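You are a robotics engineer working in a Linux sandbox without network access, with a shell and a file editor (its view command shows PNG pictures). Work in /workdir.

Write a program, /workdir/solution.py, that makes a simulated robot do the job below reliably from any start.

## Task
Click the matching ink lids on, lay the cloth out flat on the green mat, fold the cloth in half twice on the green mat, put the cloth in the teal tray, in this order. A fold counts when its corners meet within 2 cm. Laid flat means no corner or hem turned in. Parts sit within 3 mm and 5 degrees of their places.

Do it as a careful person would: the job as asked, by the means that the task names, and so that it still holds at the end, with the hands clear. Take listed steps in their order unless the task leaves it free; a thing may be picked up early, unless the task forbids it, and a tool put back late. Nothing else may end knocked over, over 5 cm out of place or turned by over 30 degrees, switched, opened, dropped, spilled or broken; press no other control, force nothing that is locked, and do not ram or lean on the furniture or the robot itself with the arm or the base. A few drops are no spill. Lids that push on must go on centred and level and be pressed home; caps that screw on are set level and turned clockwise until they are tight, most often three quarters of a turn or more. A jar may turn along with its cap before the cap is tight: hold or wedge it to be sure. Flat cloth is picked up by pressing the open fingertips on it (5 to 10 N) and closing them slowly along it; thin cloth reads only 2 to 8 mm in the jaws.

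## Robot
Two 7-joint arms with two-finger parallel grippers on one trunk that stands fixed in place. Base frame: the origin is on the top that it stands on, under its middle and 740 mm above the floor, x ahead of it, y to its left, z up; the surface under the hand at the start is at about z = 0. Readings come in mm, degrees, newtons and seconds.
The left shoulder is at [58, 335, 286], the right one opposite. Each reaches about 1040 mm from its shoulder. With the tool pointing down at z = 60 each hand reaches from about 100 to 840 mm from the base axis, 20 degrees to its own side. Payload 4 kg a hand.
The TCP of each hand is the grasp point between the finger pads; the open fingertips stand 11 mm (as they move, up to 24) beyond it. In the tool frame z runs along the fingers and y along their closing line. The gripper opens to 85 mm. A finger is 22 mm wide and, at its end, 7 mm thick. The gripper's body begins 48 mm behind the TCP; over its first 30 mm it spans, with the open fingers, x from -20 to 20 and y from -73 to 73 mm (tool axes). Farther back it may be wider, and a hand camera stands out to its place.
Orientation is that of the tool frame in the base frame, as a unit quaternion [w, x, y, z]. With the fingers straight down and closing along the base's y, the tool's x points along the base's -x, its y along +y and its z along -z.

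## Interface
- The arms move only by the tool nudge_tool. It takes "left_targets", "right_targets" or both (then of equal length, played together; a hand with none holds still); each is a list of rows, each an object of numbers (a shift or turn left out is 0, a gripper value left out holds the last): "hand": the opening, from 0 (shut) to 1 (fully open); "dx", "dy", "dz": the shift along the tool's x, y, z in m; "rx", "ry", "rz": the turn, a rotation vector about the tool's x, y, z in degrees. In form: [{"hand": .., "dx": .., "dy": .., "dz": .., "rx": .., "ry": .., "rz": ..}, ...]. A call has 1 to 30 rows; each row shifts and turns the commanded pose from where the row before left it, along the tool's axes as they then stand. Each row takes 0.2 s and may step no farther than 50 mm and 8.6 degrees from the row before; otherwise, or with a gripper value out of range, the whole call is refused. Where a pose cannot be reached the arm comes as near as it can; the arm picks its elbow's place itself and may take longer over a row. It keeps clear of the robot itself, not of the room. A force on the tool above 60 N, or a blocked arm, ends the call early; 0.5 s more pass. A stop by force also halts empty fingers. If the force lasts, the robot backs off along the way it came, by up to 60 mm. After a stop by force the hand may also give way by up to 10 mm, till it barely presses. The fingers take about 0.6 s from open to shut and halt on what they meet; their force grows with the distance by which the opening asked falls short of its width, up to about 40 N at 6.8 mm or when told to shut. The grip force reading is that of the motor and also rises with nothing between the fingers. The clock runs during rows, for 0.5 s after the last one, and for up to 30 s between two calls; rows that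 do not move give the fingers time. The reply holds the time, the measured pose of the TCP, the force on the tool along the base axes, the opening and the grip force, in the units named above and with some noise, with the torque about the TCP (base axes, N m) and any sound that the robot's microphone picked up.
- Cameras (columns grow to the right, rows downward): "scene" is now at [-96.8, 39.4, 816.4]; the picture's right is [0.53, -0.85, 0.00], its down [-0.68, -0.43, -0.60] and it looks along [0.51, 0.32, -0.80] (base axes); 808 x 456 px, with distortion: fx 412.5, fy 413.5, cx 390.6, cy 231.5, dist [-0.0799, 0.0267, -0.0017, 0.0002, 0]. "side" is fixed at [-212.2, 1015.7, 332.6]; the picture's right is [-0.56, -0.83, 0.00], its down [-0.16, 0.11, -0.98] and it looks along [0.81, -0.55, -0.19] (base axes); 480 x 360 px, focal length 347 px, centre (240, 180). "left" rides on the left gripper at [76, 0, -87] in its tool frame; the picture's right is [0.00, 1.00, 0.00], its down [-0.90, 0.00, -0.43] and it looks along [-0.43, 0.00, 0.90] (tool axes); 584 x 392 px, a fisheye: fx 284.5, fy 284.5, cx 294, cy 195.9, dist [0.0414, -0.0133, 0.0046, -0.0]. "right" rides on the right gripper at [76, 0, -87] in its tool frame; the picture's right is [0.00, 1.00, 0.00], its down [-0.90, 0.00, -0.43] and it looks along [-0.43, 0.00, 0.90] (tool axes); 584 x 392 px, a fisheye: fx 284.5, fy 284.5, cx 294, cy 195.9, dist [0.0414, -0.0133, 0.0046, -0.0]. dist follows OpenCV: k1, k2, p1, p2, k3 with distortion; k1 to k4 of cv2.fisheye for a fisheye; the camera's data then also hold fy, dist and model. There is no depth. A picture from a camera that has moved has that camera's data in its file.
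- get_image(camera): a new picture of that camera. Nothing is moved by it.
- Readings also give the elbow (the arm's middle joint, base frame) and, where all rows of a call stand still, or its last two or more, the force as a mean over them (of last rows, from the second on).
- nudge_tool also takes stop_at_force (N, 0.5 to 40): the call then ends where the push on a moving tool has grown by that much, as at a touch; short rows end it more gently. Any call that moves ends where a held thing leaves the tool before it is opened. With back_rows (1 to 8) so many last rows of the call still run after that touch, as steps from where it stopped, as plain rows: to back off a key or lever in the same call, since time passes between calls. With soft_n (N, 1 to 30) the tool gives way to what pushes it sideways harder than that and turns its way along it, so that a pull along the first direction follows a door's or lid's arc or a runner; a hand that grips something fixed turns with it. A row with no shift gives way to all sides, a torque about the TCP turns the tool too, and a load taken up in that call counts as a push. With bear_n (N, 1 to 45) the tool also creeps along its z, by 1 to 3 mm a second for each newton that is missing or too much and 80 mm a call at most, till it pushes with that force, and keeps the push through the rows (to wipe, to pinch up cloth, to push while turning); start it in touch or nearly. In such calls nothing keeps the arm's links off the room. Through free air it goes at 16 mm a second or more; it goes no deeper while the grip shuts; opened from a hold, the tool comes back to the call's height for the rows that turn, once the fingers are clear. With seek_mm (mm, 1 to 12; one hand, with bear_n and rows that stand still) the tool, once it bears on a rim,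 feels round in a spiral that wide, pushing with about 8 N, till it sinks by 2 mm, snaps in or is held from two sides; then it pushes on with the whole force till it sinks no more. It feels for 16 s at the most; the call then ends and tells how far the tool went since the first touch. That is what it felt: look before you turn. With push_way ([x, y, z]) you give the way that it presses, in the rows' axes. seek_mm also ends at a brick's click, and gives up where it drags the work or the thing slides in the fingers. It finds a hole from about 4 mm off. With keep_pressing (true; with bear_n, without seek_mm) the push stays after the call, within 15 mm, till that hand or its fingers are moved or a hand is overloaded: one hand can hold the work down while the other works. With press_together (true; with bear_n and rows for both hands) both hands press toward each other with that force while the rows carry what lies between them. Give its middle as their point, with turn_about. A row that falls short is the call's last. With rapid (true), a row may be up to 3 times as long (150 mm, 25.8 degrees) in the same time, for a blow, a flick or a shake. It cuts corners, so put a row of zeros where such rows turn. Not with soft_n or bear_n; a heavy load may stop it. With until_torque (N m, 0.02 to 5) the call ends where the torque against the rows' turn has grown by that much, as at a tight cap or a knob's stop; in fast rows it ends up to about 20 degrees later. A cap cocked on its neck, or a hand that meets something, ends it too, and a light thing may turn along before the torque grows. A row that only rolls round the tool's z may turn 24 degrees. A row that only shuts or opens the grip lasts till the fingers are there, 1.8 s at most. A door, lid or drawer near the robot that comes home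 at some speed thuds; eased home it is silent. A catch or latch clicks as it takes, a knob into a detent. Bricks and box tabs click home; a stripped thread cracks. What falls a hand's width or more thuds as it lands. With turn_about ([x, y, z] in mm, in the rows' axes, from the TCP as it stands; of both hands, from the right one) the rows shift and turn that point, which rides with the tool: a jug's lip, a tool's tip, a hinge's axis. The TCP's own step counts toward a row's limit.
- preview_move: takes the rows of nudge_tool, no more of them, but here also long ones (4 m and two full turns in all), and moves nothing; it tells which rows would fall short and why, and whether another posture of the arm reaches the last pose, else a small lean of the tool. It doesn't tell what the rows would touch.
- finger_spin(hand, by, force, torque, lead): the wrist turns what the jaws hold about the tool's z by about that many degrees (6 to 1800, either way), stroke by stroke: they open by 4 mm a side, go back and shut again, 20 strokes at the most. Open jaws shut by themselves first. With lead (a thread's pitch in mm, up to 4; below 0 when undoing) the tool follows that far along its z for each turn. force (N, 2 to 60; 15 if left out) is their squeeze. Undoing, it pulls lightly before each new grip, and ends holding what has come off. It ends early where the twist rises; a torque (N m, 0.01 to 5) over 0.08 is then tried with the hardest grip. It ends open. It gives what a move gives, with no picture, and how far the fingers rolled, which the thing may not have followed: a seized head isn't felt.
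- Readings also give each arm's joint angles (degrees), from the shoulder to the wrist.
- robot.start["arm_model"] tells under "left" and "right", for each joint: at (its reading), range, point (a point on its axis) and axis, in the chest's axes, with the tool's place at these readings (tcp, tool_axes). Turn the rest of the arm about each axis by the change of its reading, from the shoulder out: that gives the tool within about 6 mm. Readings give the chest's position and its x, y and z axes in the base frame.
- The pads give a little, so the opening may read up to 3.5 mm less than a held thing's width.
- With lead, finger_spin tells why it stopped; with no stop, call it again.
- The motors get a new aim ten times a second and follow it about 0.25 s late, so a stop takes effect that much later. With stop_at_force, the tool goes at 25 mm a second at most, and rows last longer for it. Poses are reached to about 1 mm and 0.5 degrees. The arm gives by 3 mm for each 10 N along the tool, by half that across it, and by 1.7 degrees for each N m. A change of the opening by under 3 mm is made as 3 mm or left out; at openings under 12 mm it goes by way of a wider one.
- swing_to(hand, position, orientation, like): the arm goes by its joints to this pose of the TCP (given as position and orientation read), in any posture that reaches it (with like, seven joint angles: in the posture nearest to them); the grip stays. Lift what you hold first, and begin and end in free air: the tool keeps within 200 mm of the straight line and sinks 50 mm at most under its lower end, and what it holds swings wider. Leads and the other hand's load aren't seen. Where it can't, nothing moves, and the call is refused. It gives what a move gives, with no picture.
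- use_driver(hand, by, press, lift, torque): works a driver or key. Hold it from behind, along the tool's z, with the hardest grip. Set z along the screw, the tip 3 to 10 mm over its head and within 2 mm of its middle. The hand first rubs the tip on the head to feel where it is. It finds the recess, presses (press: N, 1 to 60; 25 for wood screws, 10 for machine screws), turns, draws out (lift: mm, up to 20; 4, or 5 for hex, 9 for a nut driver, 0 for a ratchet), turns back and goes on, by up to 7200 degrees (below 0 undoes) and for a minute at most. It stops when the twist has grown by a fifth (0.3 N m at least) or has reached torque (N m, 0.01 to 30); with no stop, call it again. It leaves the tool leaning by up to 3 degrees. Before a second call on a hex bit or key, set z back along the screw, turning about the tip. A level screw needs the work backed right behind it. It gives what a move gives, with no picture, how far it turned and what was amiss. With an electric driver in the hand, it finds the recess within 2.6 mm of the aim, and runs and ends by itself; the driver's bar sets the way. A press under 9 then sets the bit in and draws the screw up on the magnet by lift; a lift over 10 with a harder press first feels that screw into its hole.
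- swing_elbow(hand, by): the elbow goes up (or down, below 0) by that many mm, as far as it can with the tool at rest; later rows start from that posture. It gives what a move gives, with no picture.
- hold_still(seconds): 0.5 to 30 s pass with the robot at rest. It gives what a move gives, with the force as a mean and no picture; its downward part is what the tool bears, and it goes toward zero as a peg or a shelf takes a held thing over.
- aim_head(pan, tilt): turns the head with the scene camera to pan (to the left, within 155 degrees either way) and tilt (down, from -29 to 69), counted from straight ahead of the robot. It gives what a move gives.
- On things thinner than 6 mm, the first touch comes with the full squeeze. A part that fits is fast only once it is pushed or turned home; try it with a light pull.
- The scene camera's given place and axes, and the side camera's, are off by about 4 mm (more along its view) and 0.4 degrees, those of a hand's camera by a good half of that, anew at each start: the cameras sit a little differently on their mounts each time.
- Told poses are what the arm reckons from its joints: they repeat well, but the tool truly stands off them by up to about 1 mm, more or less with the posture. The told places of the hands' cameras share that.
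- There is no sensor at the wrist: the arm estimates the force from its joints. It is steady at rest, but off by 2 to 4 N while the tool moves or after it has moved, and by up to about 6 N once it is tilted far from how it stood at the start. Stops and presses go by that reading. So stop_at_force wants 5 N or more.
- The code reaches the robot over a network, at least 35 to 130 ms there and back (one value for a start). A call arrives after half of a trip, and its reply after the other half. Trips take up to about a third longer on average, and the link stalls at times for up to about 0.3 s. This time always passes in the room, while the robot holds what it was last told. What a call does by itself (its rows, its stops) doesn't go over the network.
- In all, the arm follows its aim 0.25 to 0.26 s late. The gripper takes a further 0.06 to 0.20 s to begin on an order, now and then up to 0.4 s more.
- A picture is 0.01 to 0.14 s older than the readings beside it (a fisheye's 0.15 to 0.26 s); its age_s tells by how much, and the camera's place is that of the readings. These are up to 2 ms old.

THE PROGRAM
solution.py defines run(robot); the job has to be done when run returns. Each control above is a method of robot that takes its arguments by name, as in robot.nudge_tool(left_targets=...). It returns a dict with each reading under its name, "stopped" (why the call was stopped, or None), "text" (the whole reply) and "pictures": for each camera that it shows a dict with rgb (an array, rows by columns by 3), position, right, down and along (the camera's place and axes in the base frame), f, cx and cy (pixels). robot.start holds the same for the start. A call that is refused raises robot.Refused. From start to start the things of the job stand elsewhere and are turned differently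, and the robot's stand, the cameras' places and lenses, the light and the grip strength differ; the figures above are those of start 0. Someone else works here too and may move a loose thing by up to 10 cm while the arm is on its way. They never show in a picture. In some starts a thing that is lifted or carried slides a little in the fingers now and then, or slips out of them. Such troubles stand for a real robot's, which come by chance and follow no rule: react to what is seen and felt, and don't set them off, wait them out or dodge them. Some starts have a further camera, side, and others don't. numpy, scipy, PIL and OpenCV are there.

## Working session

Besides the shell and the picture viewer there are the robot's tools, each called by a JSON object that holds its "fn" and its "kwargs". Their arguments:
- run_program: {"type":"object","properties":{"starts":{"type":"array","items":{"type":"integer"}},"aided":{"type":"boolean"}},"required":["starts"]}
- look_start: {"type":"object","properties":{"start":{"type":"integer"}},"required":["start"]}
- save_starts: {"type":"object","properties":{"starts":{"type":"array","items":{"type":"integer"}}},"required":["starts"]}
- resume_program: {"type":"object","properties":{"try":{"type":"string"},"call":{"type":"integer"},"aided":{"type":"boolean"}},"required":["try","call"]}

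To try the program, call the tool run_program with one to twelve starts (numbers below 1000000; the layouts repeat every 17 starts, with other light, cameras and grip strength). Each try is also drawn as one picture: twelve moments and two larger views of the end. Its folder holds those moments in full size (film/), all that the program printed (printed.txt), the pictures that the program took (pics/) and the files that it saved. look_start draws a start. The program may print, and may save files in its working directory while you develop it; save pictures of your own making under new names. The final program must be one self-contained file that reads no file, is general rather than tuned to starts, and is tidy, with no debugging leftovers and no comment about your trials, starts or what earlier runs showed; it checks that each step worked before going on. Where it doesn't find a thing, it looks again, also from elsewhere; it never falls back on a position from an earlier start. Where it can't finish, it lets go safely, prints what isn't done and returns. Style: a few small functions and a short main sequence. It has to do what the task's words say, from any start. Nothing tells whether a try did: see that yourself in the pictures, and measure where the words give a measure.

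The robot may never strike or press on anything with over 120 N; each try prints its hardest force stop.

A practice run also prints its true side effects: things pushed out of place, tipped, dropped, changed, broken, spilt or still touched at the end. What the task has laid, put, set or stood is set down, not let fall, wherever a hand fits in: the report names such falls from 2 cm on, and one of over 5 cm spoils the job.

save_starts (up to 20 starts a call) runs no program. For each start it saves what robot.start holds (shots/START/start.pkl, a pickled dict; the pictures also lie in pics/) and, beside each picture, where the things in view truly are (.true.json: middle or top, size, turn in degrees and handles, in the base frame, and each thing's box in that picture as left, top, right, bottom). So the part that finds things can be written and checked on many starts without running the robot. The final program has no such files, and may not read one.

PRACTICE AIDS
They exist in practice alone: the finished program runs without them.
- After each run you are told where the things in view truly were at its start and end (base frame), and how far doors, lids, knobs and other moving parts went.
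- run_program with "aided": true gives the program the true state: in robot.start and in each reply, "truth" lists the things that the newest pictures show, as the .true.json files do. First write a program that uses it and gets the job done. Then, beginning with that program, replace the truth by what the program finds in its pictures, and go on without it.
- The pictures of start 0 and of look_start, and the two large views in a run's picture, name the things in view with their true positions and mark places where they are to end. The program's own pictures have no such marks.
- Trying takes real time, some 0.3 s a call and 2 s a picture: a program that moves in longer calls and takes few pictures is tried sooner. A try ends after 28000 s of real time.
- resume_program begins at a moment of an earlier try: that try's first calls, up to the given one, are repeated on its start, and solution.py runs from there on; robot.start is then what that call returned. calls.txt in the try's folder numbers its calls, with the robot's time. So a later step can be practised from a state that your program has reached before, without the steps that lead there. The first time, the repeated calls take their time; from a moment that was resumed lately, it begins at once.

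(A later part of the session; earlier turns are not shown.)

View /tmp/a.png

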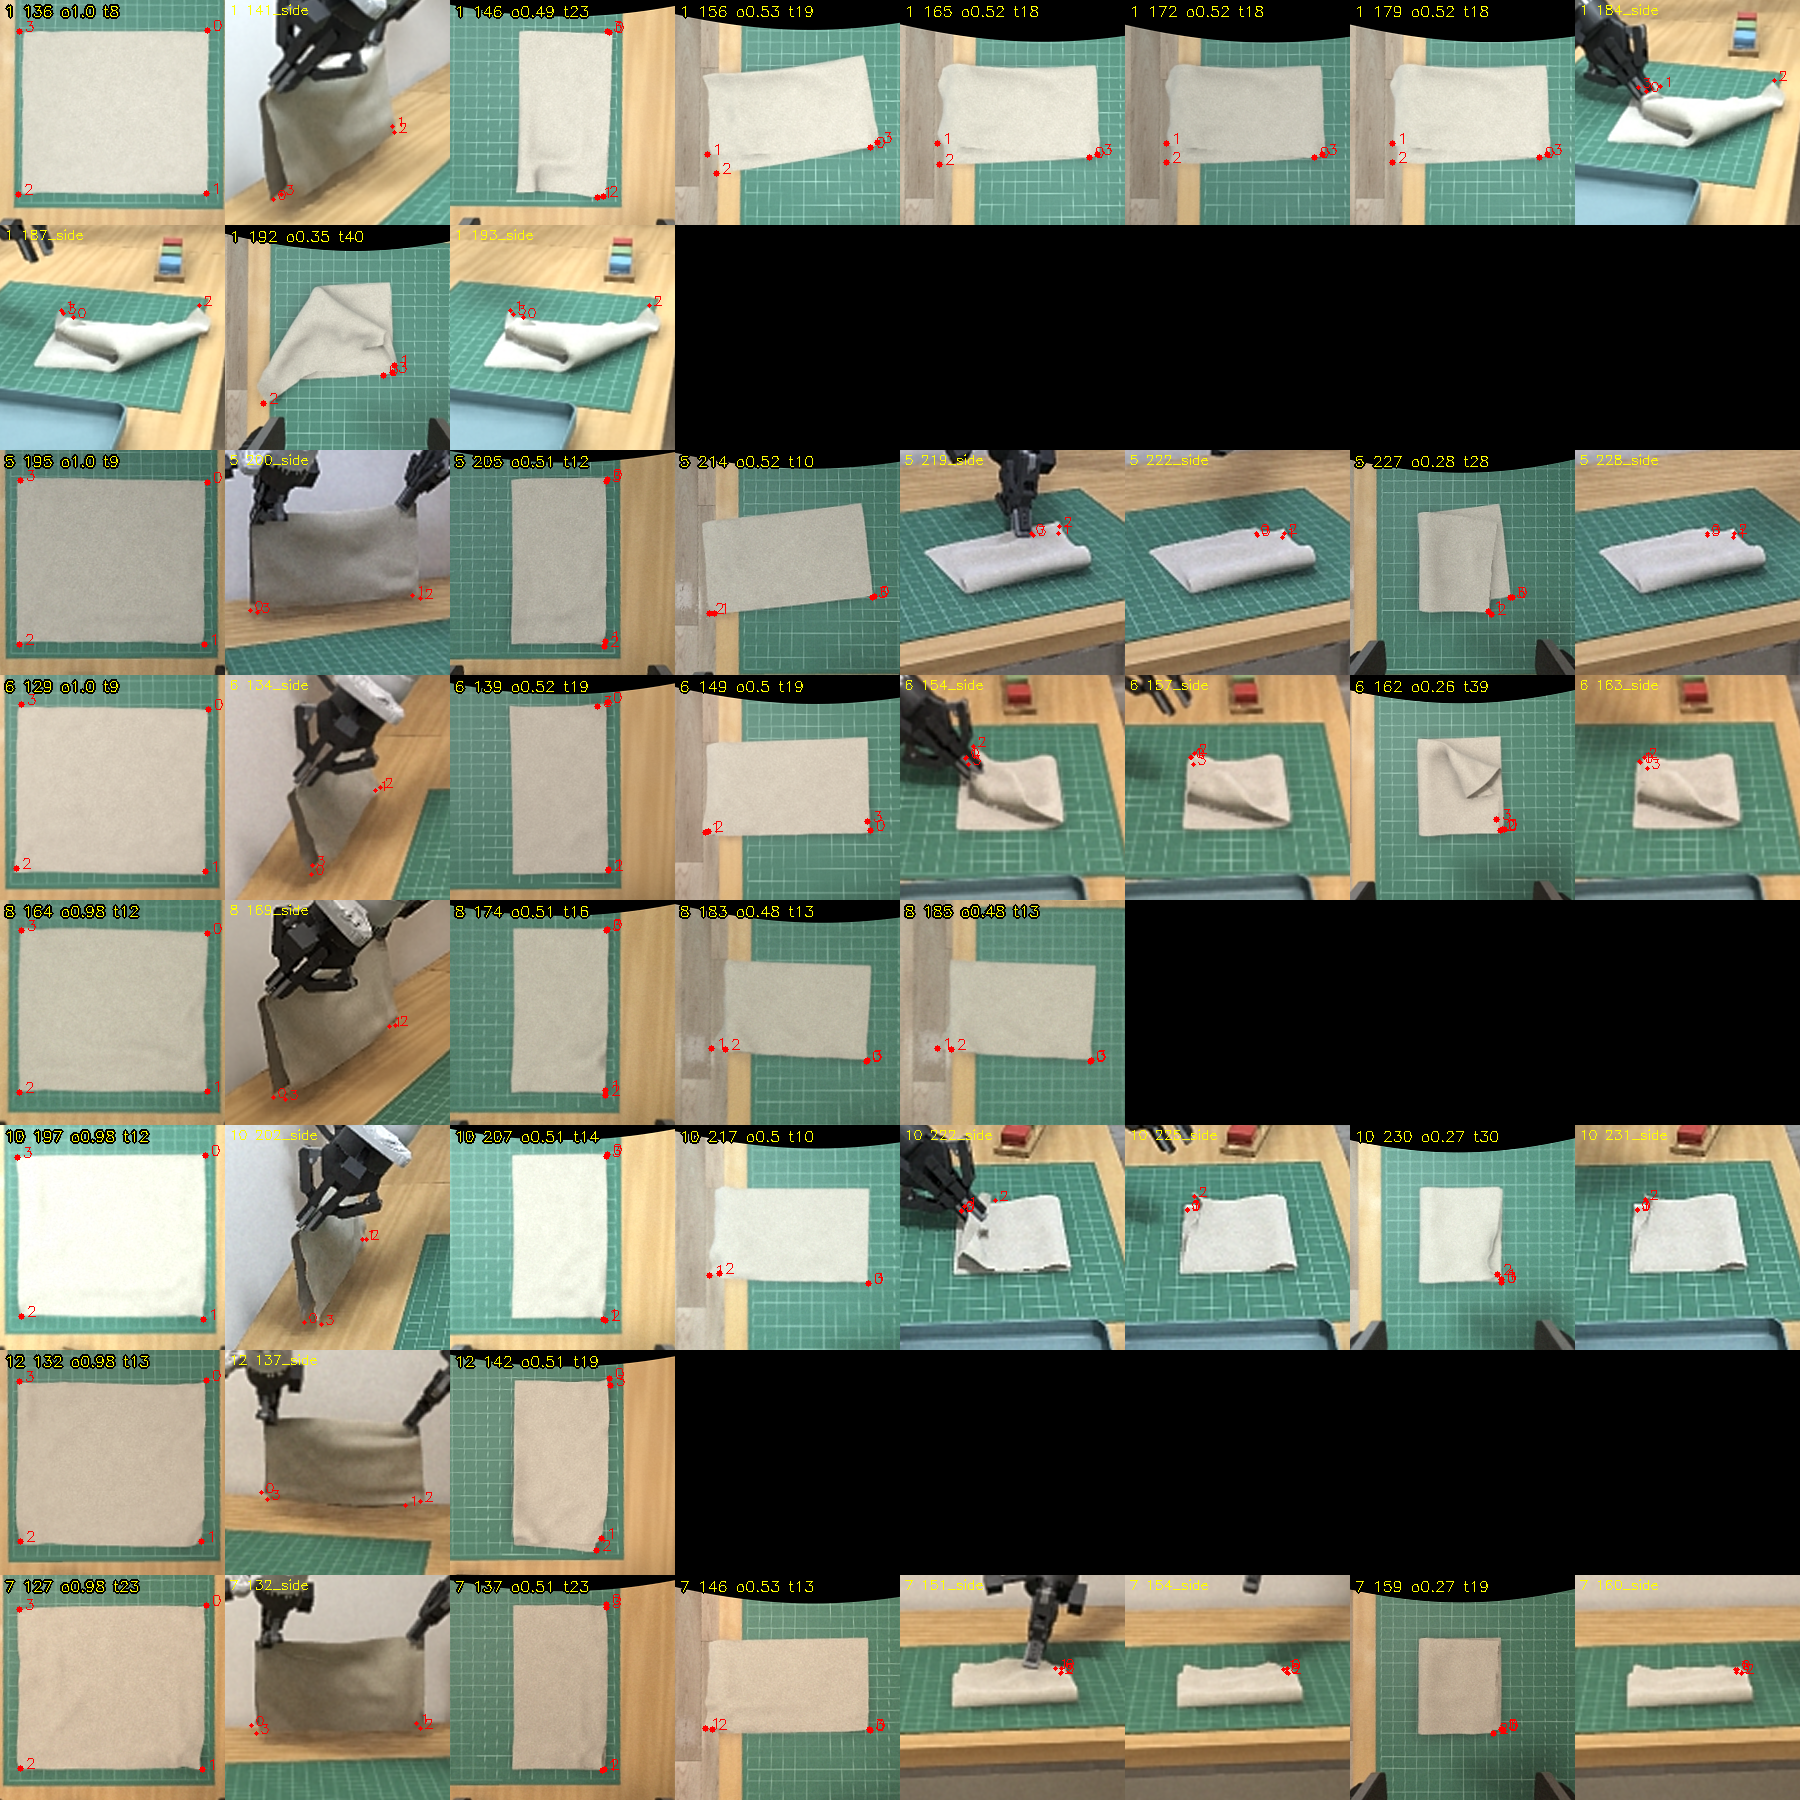

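```bash
cd /workdir; ls dev | head -100; wc -l dev/core.py dev/vision.py dev/lids.py dev/table.py dev/cloth.py dev/m3.py; cat dev/core.py
```

```text
build.sh
cloth.py
cloth_037.py
cloth_038.py
cloth_057.py
cloth_085.py
cloth_093.py
cloth_110.py
cloth_118.py
colstat.py
core.py
corner.py
crop.py
e1.py
e2.py
e3.py
e4.py
e5.py
e6.py
e7.py
e8.py
e8b.py
e9.py
ed.py
fake.py
g.sh
geo.py
grid.py
hand.py
held.py
last.sh
lastlooks.sh
lib.py
lidpics.py
lids.py
lids_118.py
load.py
m1.py
m2.py
m3.py
moved.py
padgeo.py
par.py
q1.py
s.sh
seq.py
sheet.py
showmask.py
stage.py
story.py
t.sh
table.py
tcal.py
tips.py
tlid.py
tmask.py
top.py
trim.py
ttable.py
tv.py
two.sh
vision.py
w1.py
w10.py
w11.py
w12.py
w13.py
w14.py
w15.py
w16.py
w17.py
w18.py
w2.py
w3.py
w4.py
w5.py
w6.py
w7.py
w8.py
w9.py
x0.py
x1.py
x10.py
x11.py
x2.py
x3.py
x4.py
x5.py
x6.py
x7.py
x8.py
x9.py
y1.py
y2.py
y3.py
y4.py
y5.py
y6.py
y7.py
y8.py
  210 dev/core.py
   87 dev/vision.py
  261 dev/lids.py
  103 dev/table.py
  629 dev/cloth.py
   33 dev/m3.py
 1323 total
import pickle  #DBG
import time  #DBG
from itertools import combinations, product

import cv2
import numpy as np
from scipy import ndimage, optimize
from scipy.spatial.transform import Rotation

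_log = open('log.txt', 'w')  #DBG
def log(*a): _log.write(' '.join(str(np.round(v, 1).tolist() if isinstance(v, (np.ndarray, float)) else v) for v in a) + '\n'); _log.flush()  #DBG

L, R = 'left', 'right'
SHOULDER = {L: np.array([58., 335., 286.]), R: np.array([58., -335., 286.])}
WRIST_BACK = 310            # from the TCP to the wrist, mm
UPPER_ARM, FOREARM = 420, 314
REACH = (256, 720)          # usable distance of the wrist from the shoulder, mm
FINGERTIP = 24              # how far the shut fingertips stand beyond the TCP, mm


class Trouble(Exception):
    """A step did not go as it should."""


# ---------------------------------------------------------------- geometry

def unit(v):
    return np.asarray(v, float) / np.linalg.norm(v)


def way(degrees):
    return np.array([np.cos(np.radians(degrees)), np.sin(np.radians(degrees))])


def heading(v):
    return np.degrees(np.arctan2(v[1], v[0]))


def wrap(angle, period=360):
    return (angle + period / 2) % period - period / 2


def gap(a, b):
    return np.linalg.norm(np.subtract(a, b), axis=-1)


def outward(hand, xy):
    return heading(xy - SHOULDER[hand][:2])


def attitude(yaw, tilt, roll=0.0):
    """Fingers down with the camera on the side yaw; tilt leans the fingertips to that side, roll to its left."""
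    return Rotation.from_euler('ZYX', [yaw, -tilt, 180 + roll], degrees=True)


def pose(xy, z, yaw, tilt=0.0, roll=0.0, beyond=FINGERTIP):
    """The pose (x, y, z, yaw, tilt, roll) whose point so far beyond the TCP lies at xy, z."""
    tcp = np.array([*xy, z]) - attitude(yaw, tilt, roll).apply([0, 0, beyond])
    return np.array([*tcp, yaw, tilt, roll])


def wrist(hand, p):
    """Where the wrist is in pose p, seen from the shoulder."""
    return p[:3] - attitude(*p[3:]).apply([0, 0, WRIST_BACK]) - SHOULDER[hand]


def elbow_circle(w):
    """The middle of the circle on which the elbow lies for a wrist at w, and the way to its top."""
    along = (w @ w + UPPER_ARM ** 2 - FOREARM ** 2) / (2 * w @ w) * w
    return along, unit([0, 0, 1] - w[2] * w / (w @ w)) * np.sqrt(max(UPPER_ARM ** 2 - along @ along, 1))


def reaches(hand, p):
    """Whether the arm can take pose p with its elbow up and its wrist not bent too far."""
    w = wrist(hand, p)
    bend = unit(w - sum(elbow_circle(w))) @ attitude(*p[3:]).apply([0, 0, 1])
    return REACH[0] <= np.linalg.norm(w) <= REACH[1] and abs(wrap(p[3] - heading(w))) < 135 and bend > -0.2


def unwound(hand, p):
    """The same pose, its yaw counted so that the last joint stays within its range."""
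    middle = heading(wrist(hand, p))
    return np.array([*p[:3], middle + wrap(p[3] - middle), *p[4:]])


def kept_in_reach(hand, p):
    """Pose p, shifted level towards or away from the shoulder if the arm can't get there."""
    w = wrist(hand, p)
    span = np.clip(np.linalg.norm(w), REACH[0] - 2, REACH[1] + 6)
    level = unit(w[:2]) * np.sqrt(max(span ** 2 - w[2] ** 2, 1))
    return p + np.r_[level - w[:2], 0, 0, 0, 0]


def row(a, b, opening):
    """The row of nudge_tool that leads from pose a to pose b."""
    back = attitude(*a[3:]).inv()
    values = [*back.apply((b - a)[:3]) / 1000, *(back * attitude(*b[3:])).as_rotvec(degrees=True)]
    step = dict(zip(('dx', 'dy', 'dz', 'rx', 'ry', 'rz'), map(float, values)))
    return step if opening is None else {**step, 'hand': float(opening) / 85}


# ---------------------------------------------------------------- the arms

class Arms:
    """The robot, with the poses that its hands were last told to take."""

    def __init__(self, robot):
        self.robot = robot
        self.reading = robot.start
        self.aim = {hand: self.pose(hand) for hand in SHOULDER}
        self.heard = ''
        self.n = 0  #DBG
        self.truth = {t['name']: t for t in robot.start.get('truth', [])}  #DBG
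        self.rng = np.random.default_rng(int(abs(robot.start['left_position'][0] * 1000 + robot.start['right_position'][2] * 10 + robot.start['left_position'][1] * 77)))  #DBG

    def pose(self, hand):
        w, x, y, z = self.reading[hand + '_orientation']
        yaw, pitch, roll = Rotation.from_quat([x, y, z, w]).as_euler('ZYX', degrees=True)
        return unwound(hand, np.array([*self.reading[hand + '_position'], yaw, -pitch, wrap(roll - 180)]))

    def tip(self, hand):
        p = self.pose(hand)
        return p[:3] + attitude(*p[3:]).apply([0, 0, FINGERTIP])

    def opening(self, hand):
        return self.reading[hand + '_grip_width']

    def look(self, camera):
        reply = self.robot.get_image(camera=camera)  #DBG
        self.n += 1  #DBG
        self.truth.update({t['name']: t for t in reply.get('truth', [])})  #DBG
        c = self.truth.get('cloth', {})  #DBG
        log(f'[{self.n}] picture {camera}', c.get('own_corners'), c.get('lies_open'), c.get('top_z'))  #DBG
        pickle.dump((reply['pictures'][camera], self.truth, {k: v for k, v in self.reading.items() if k not in ('pictures', 'truth', 'arm_model')}), open(f'look{self.n:03d}_{camera}.pkl', 'wb'))  #DBG
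        return reply['pictures'][camera]  #DBG
        return self.robot.get_image(camera=camera)['pictures'][camera]

    def nudge(self, rows, **options):
        self.reading = self.robot.nudge_tool(**{hand + '_targets': rows[hand] for hand in rows}, **options)
        self.heard += ''.join(line for line in self.reading['text'].splitlines() if line.startswith('heard'))
        self.n += 1  #DBG
        r = self.reading  #DBG
        if r['time_s'] > P.get('cap', 1e9): log('FAILED time cap'); raise SystemExit  #DBG
        log(f"[{self.n}] t={r['time_s']}", *[f"{h[0]} n={len(rows[h])} p={np.round(self.pose(h), 1).tolist()} F={r[h + '_force']} w={r[h + '_grip_width']} gf={r[h + '_finger_force']}" for h in rows], [l[:170] for l in r['text'].split('\n') if not l.startswith(('left_', 'right_', 'left joints', 'right joints', 'time_s', 'chest', 'head'))] or '')  #DBG

    def move(self, *stages, step=45.0, **options):
        """Pass through the stages, each {hand: pose or (pose, opening)}; true if the hands arrived."""
        rows = {hand: [] for hand in stages[0]}
        for stage in stages:
            goals = {hand: goal if isinstance(goal, tuple) else (goal, None) for hand, goal in stage.items()}
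            for poses in self._path({hand: unwound(hand, p) for hand, (p, _) in goals.items()}, step):
                for hand, p in poses.items():
                    rows[hand].append(row(self.aim[hand], p, goals[hand][1]))
                    self.aim[hand] = p
        for first in range(0, len(rows[hand]), 30):
            self.nudge({hand: rows[hand][first:first + 30] for hand in rows}, **options)
            if self.reading['stopped']:
                break
        astray = [hand for hand in rows if self.reading['stopped'] or self._astray(hand)]
        for hand in astray:
            log('   resync', hand, self.pose(hand) - self.aim[hand])  #DBG
            self.aim[hand] = self.pose(hand)
        return not astray

    def go(self, hand, *goals, **options):
        return self.move(*({hand: goal} for goal in goals), **options)

    def halted(self, *stages, **options):
        """Move; true if something stopped the move."""
        self.move(*stages, **options)
        return bool(self.reading['stopped'])

    def insist(self, *stages, **options):
        """Move, and go on to the last stage if the move ended only because the cloth left a hand."""
        arrived = self.move(*stages, **options)
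        for _ in range(2):
            if not arrived and 'left the tool' in (self.reading['stopped'] or ''):
                arrived = self.move(stages[-1], **options)
        return arrived

    def ease(self, hand):
        """Take the push off a hand that bears on something, leaving it where it is."""
        push = max(self.reading[hand + '_force'][2] - 3, 0)
        self.aim[hand] = self.pose(hand) - [0, 0, 0.3 * push, 0, 0, 0]
        self.go(hand, self.pose(hand))
        self.aim[hand] = self.pose(hand)

    def raise_elbows(self):
        """Bring back up an elbow that has swung out sideways, where it could meet the room."""
        for hand in SHOULDER:
            middle, top = elbow_circle(wrist(hand, self.pose(hand)))
            elbow = self.reading[hand + '_elbow'] - SHOULDER[hand] - middle
            if unit(elbow) @ unit(top) < 0.9:
                self.reading = self.robot.swing_elbow(hand=hand, by=float(max(top[2] - elbow[2], 10)))
                self.n += 1  #DBG
                log(f'[{self.n}] ELBOW', hand, elbow, top, self.reading[hand + '_elbow'] - SHOULDER[hand] - middle, self.reading[hand + '_joint angles'], self.reading['text'][-300:].replace('\n', ' '))  #DBG

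    def _astray(self, hand):
        give = 3 + 1.5 * max(np.linalg.norm(self.reading[hand + '_force']) - 1, 0)
        return np.abs(self.pose(hand) - self.aim[hand]).max() > give

    def _path(self, goals, step):
        """Evenly spaced poses from the present aims to the goals, none too far from the one before."""
        for count in range(1, 400):
            path = [{hand: kept_in_reach(hand, self.aim[hand] + (goal - self.aim[hand]) * t)
                     for hand, goal in goals.items()} for t in np.linspace(0, 1, count + 1)[1:]]
            moves = np.diff([[self.aim[hand] for hand in goals]] + [list(p.values()) for p in path], axis=0)
            if np.linalg.norm(moves[..., :3], axis=-1).max() <= step and np.linalg.norm(moves[..., 3:], axis=-1).max() <= 8:
                return path
        raise Trouble('no way to that pose')
```

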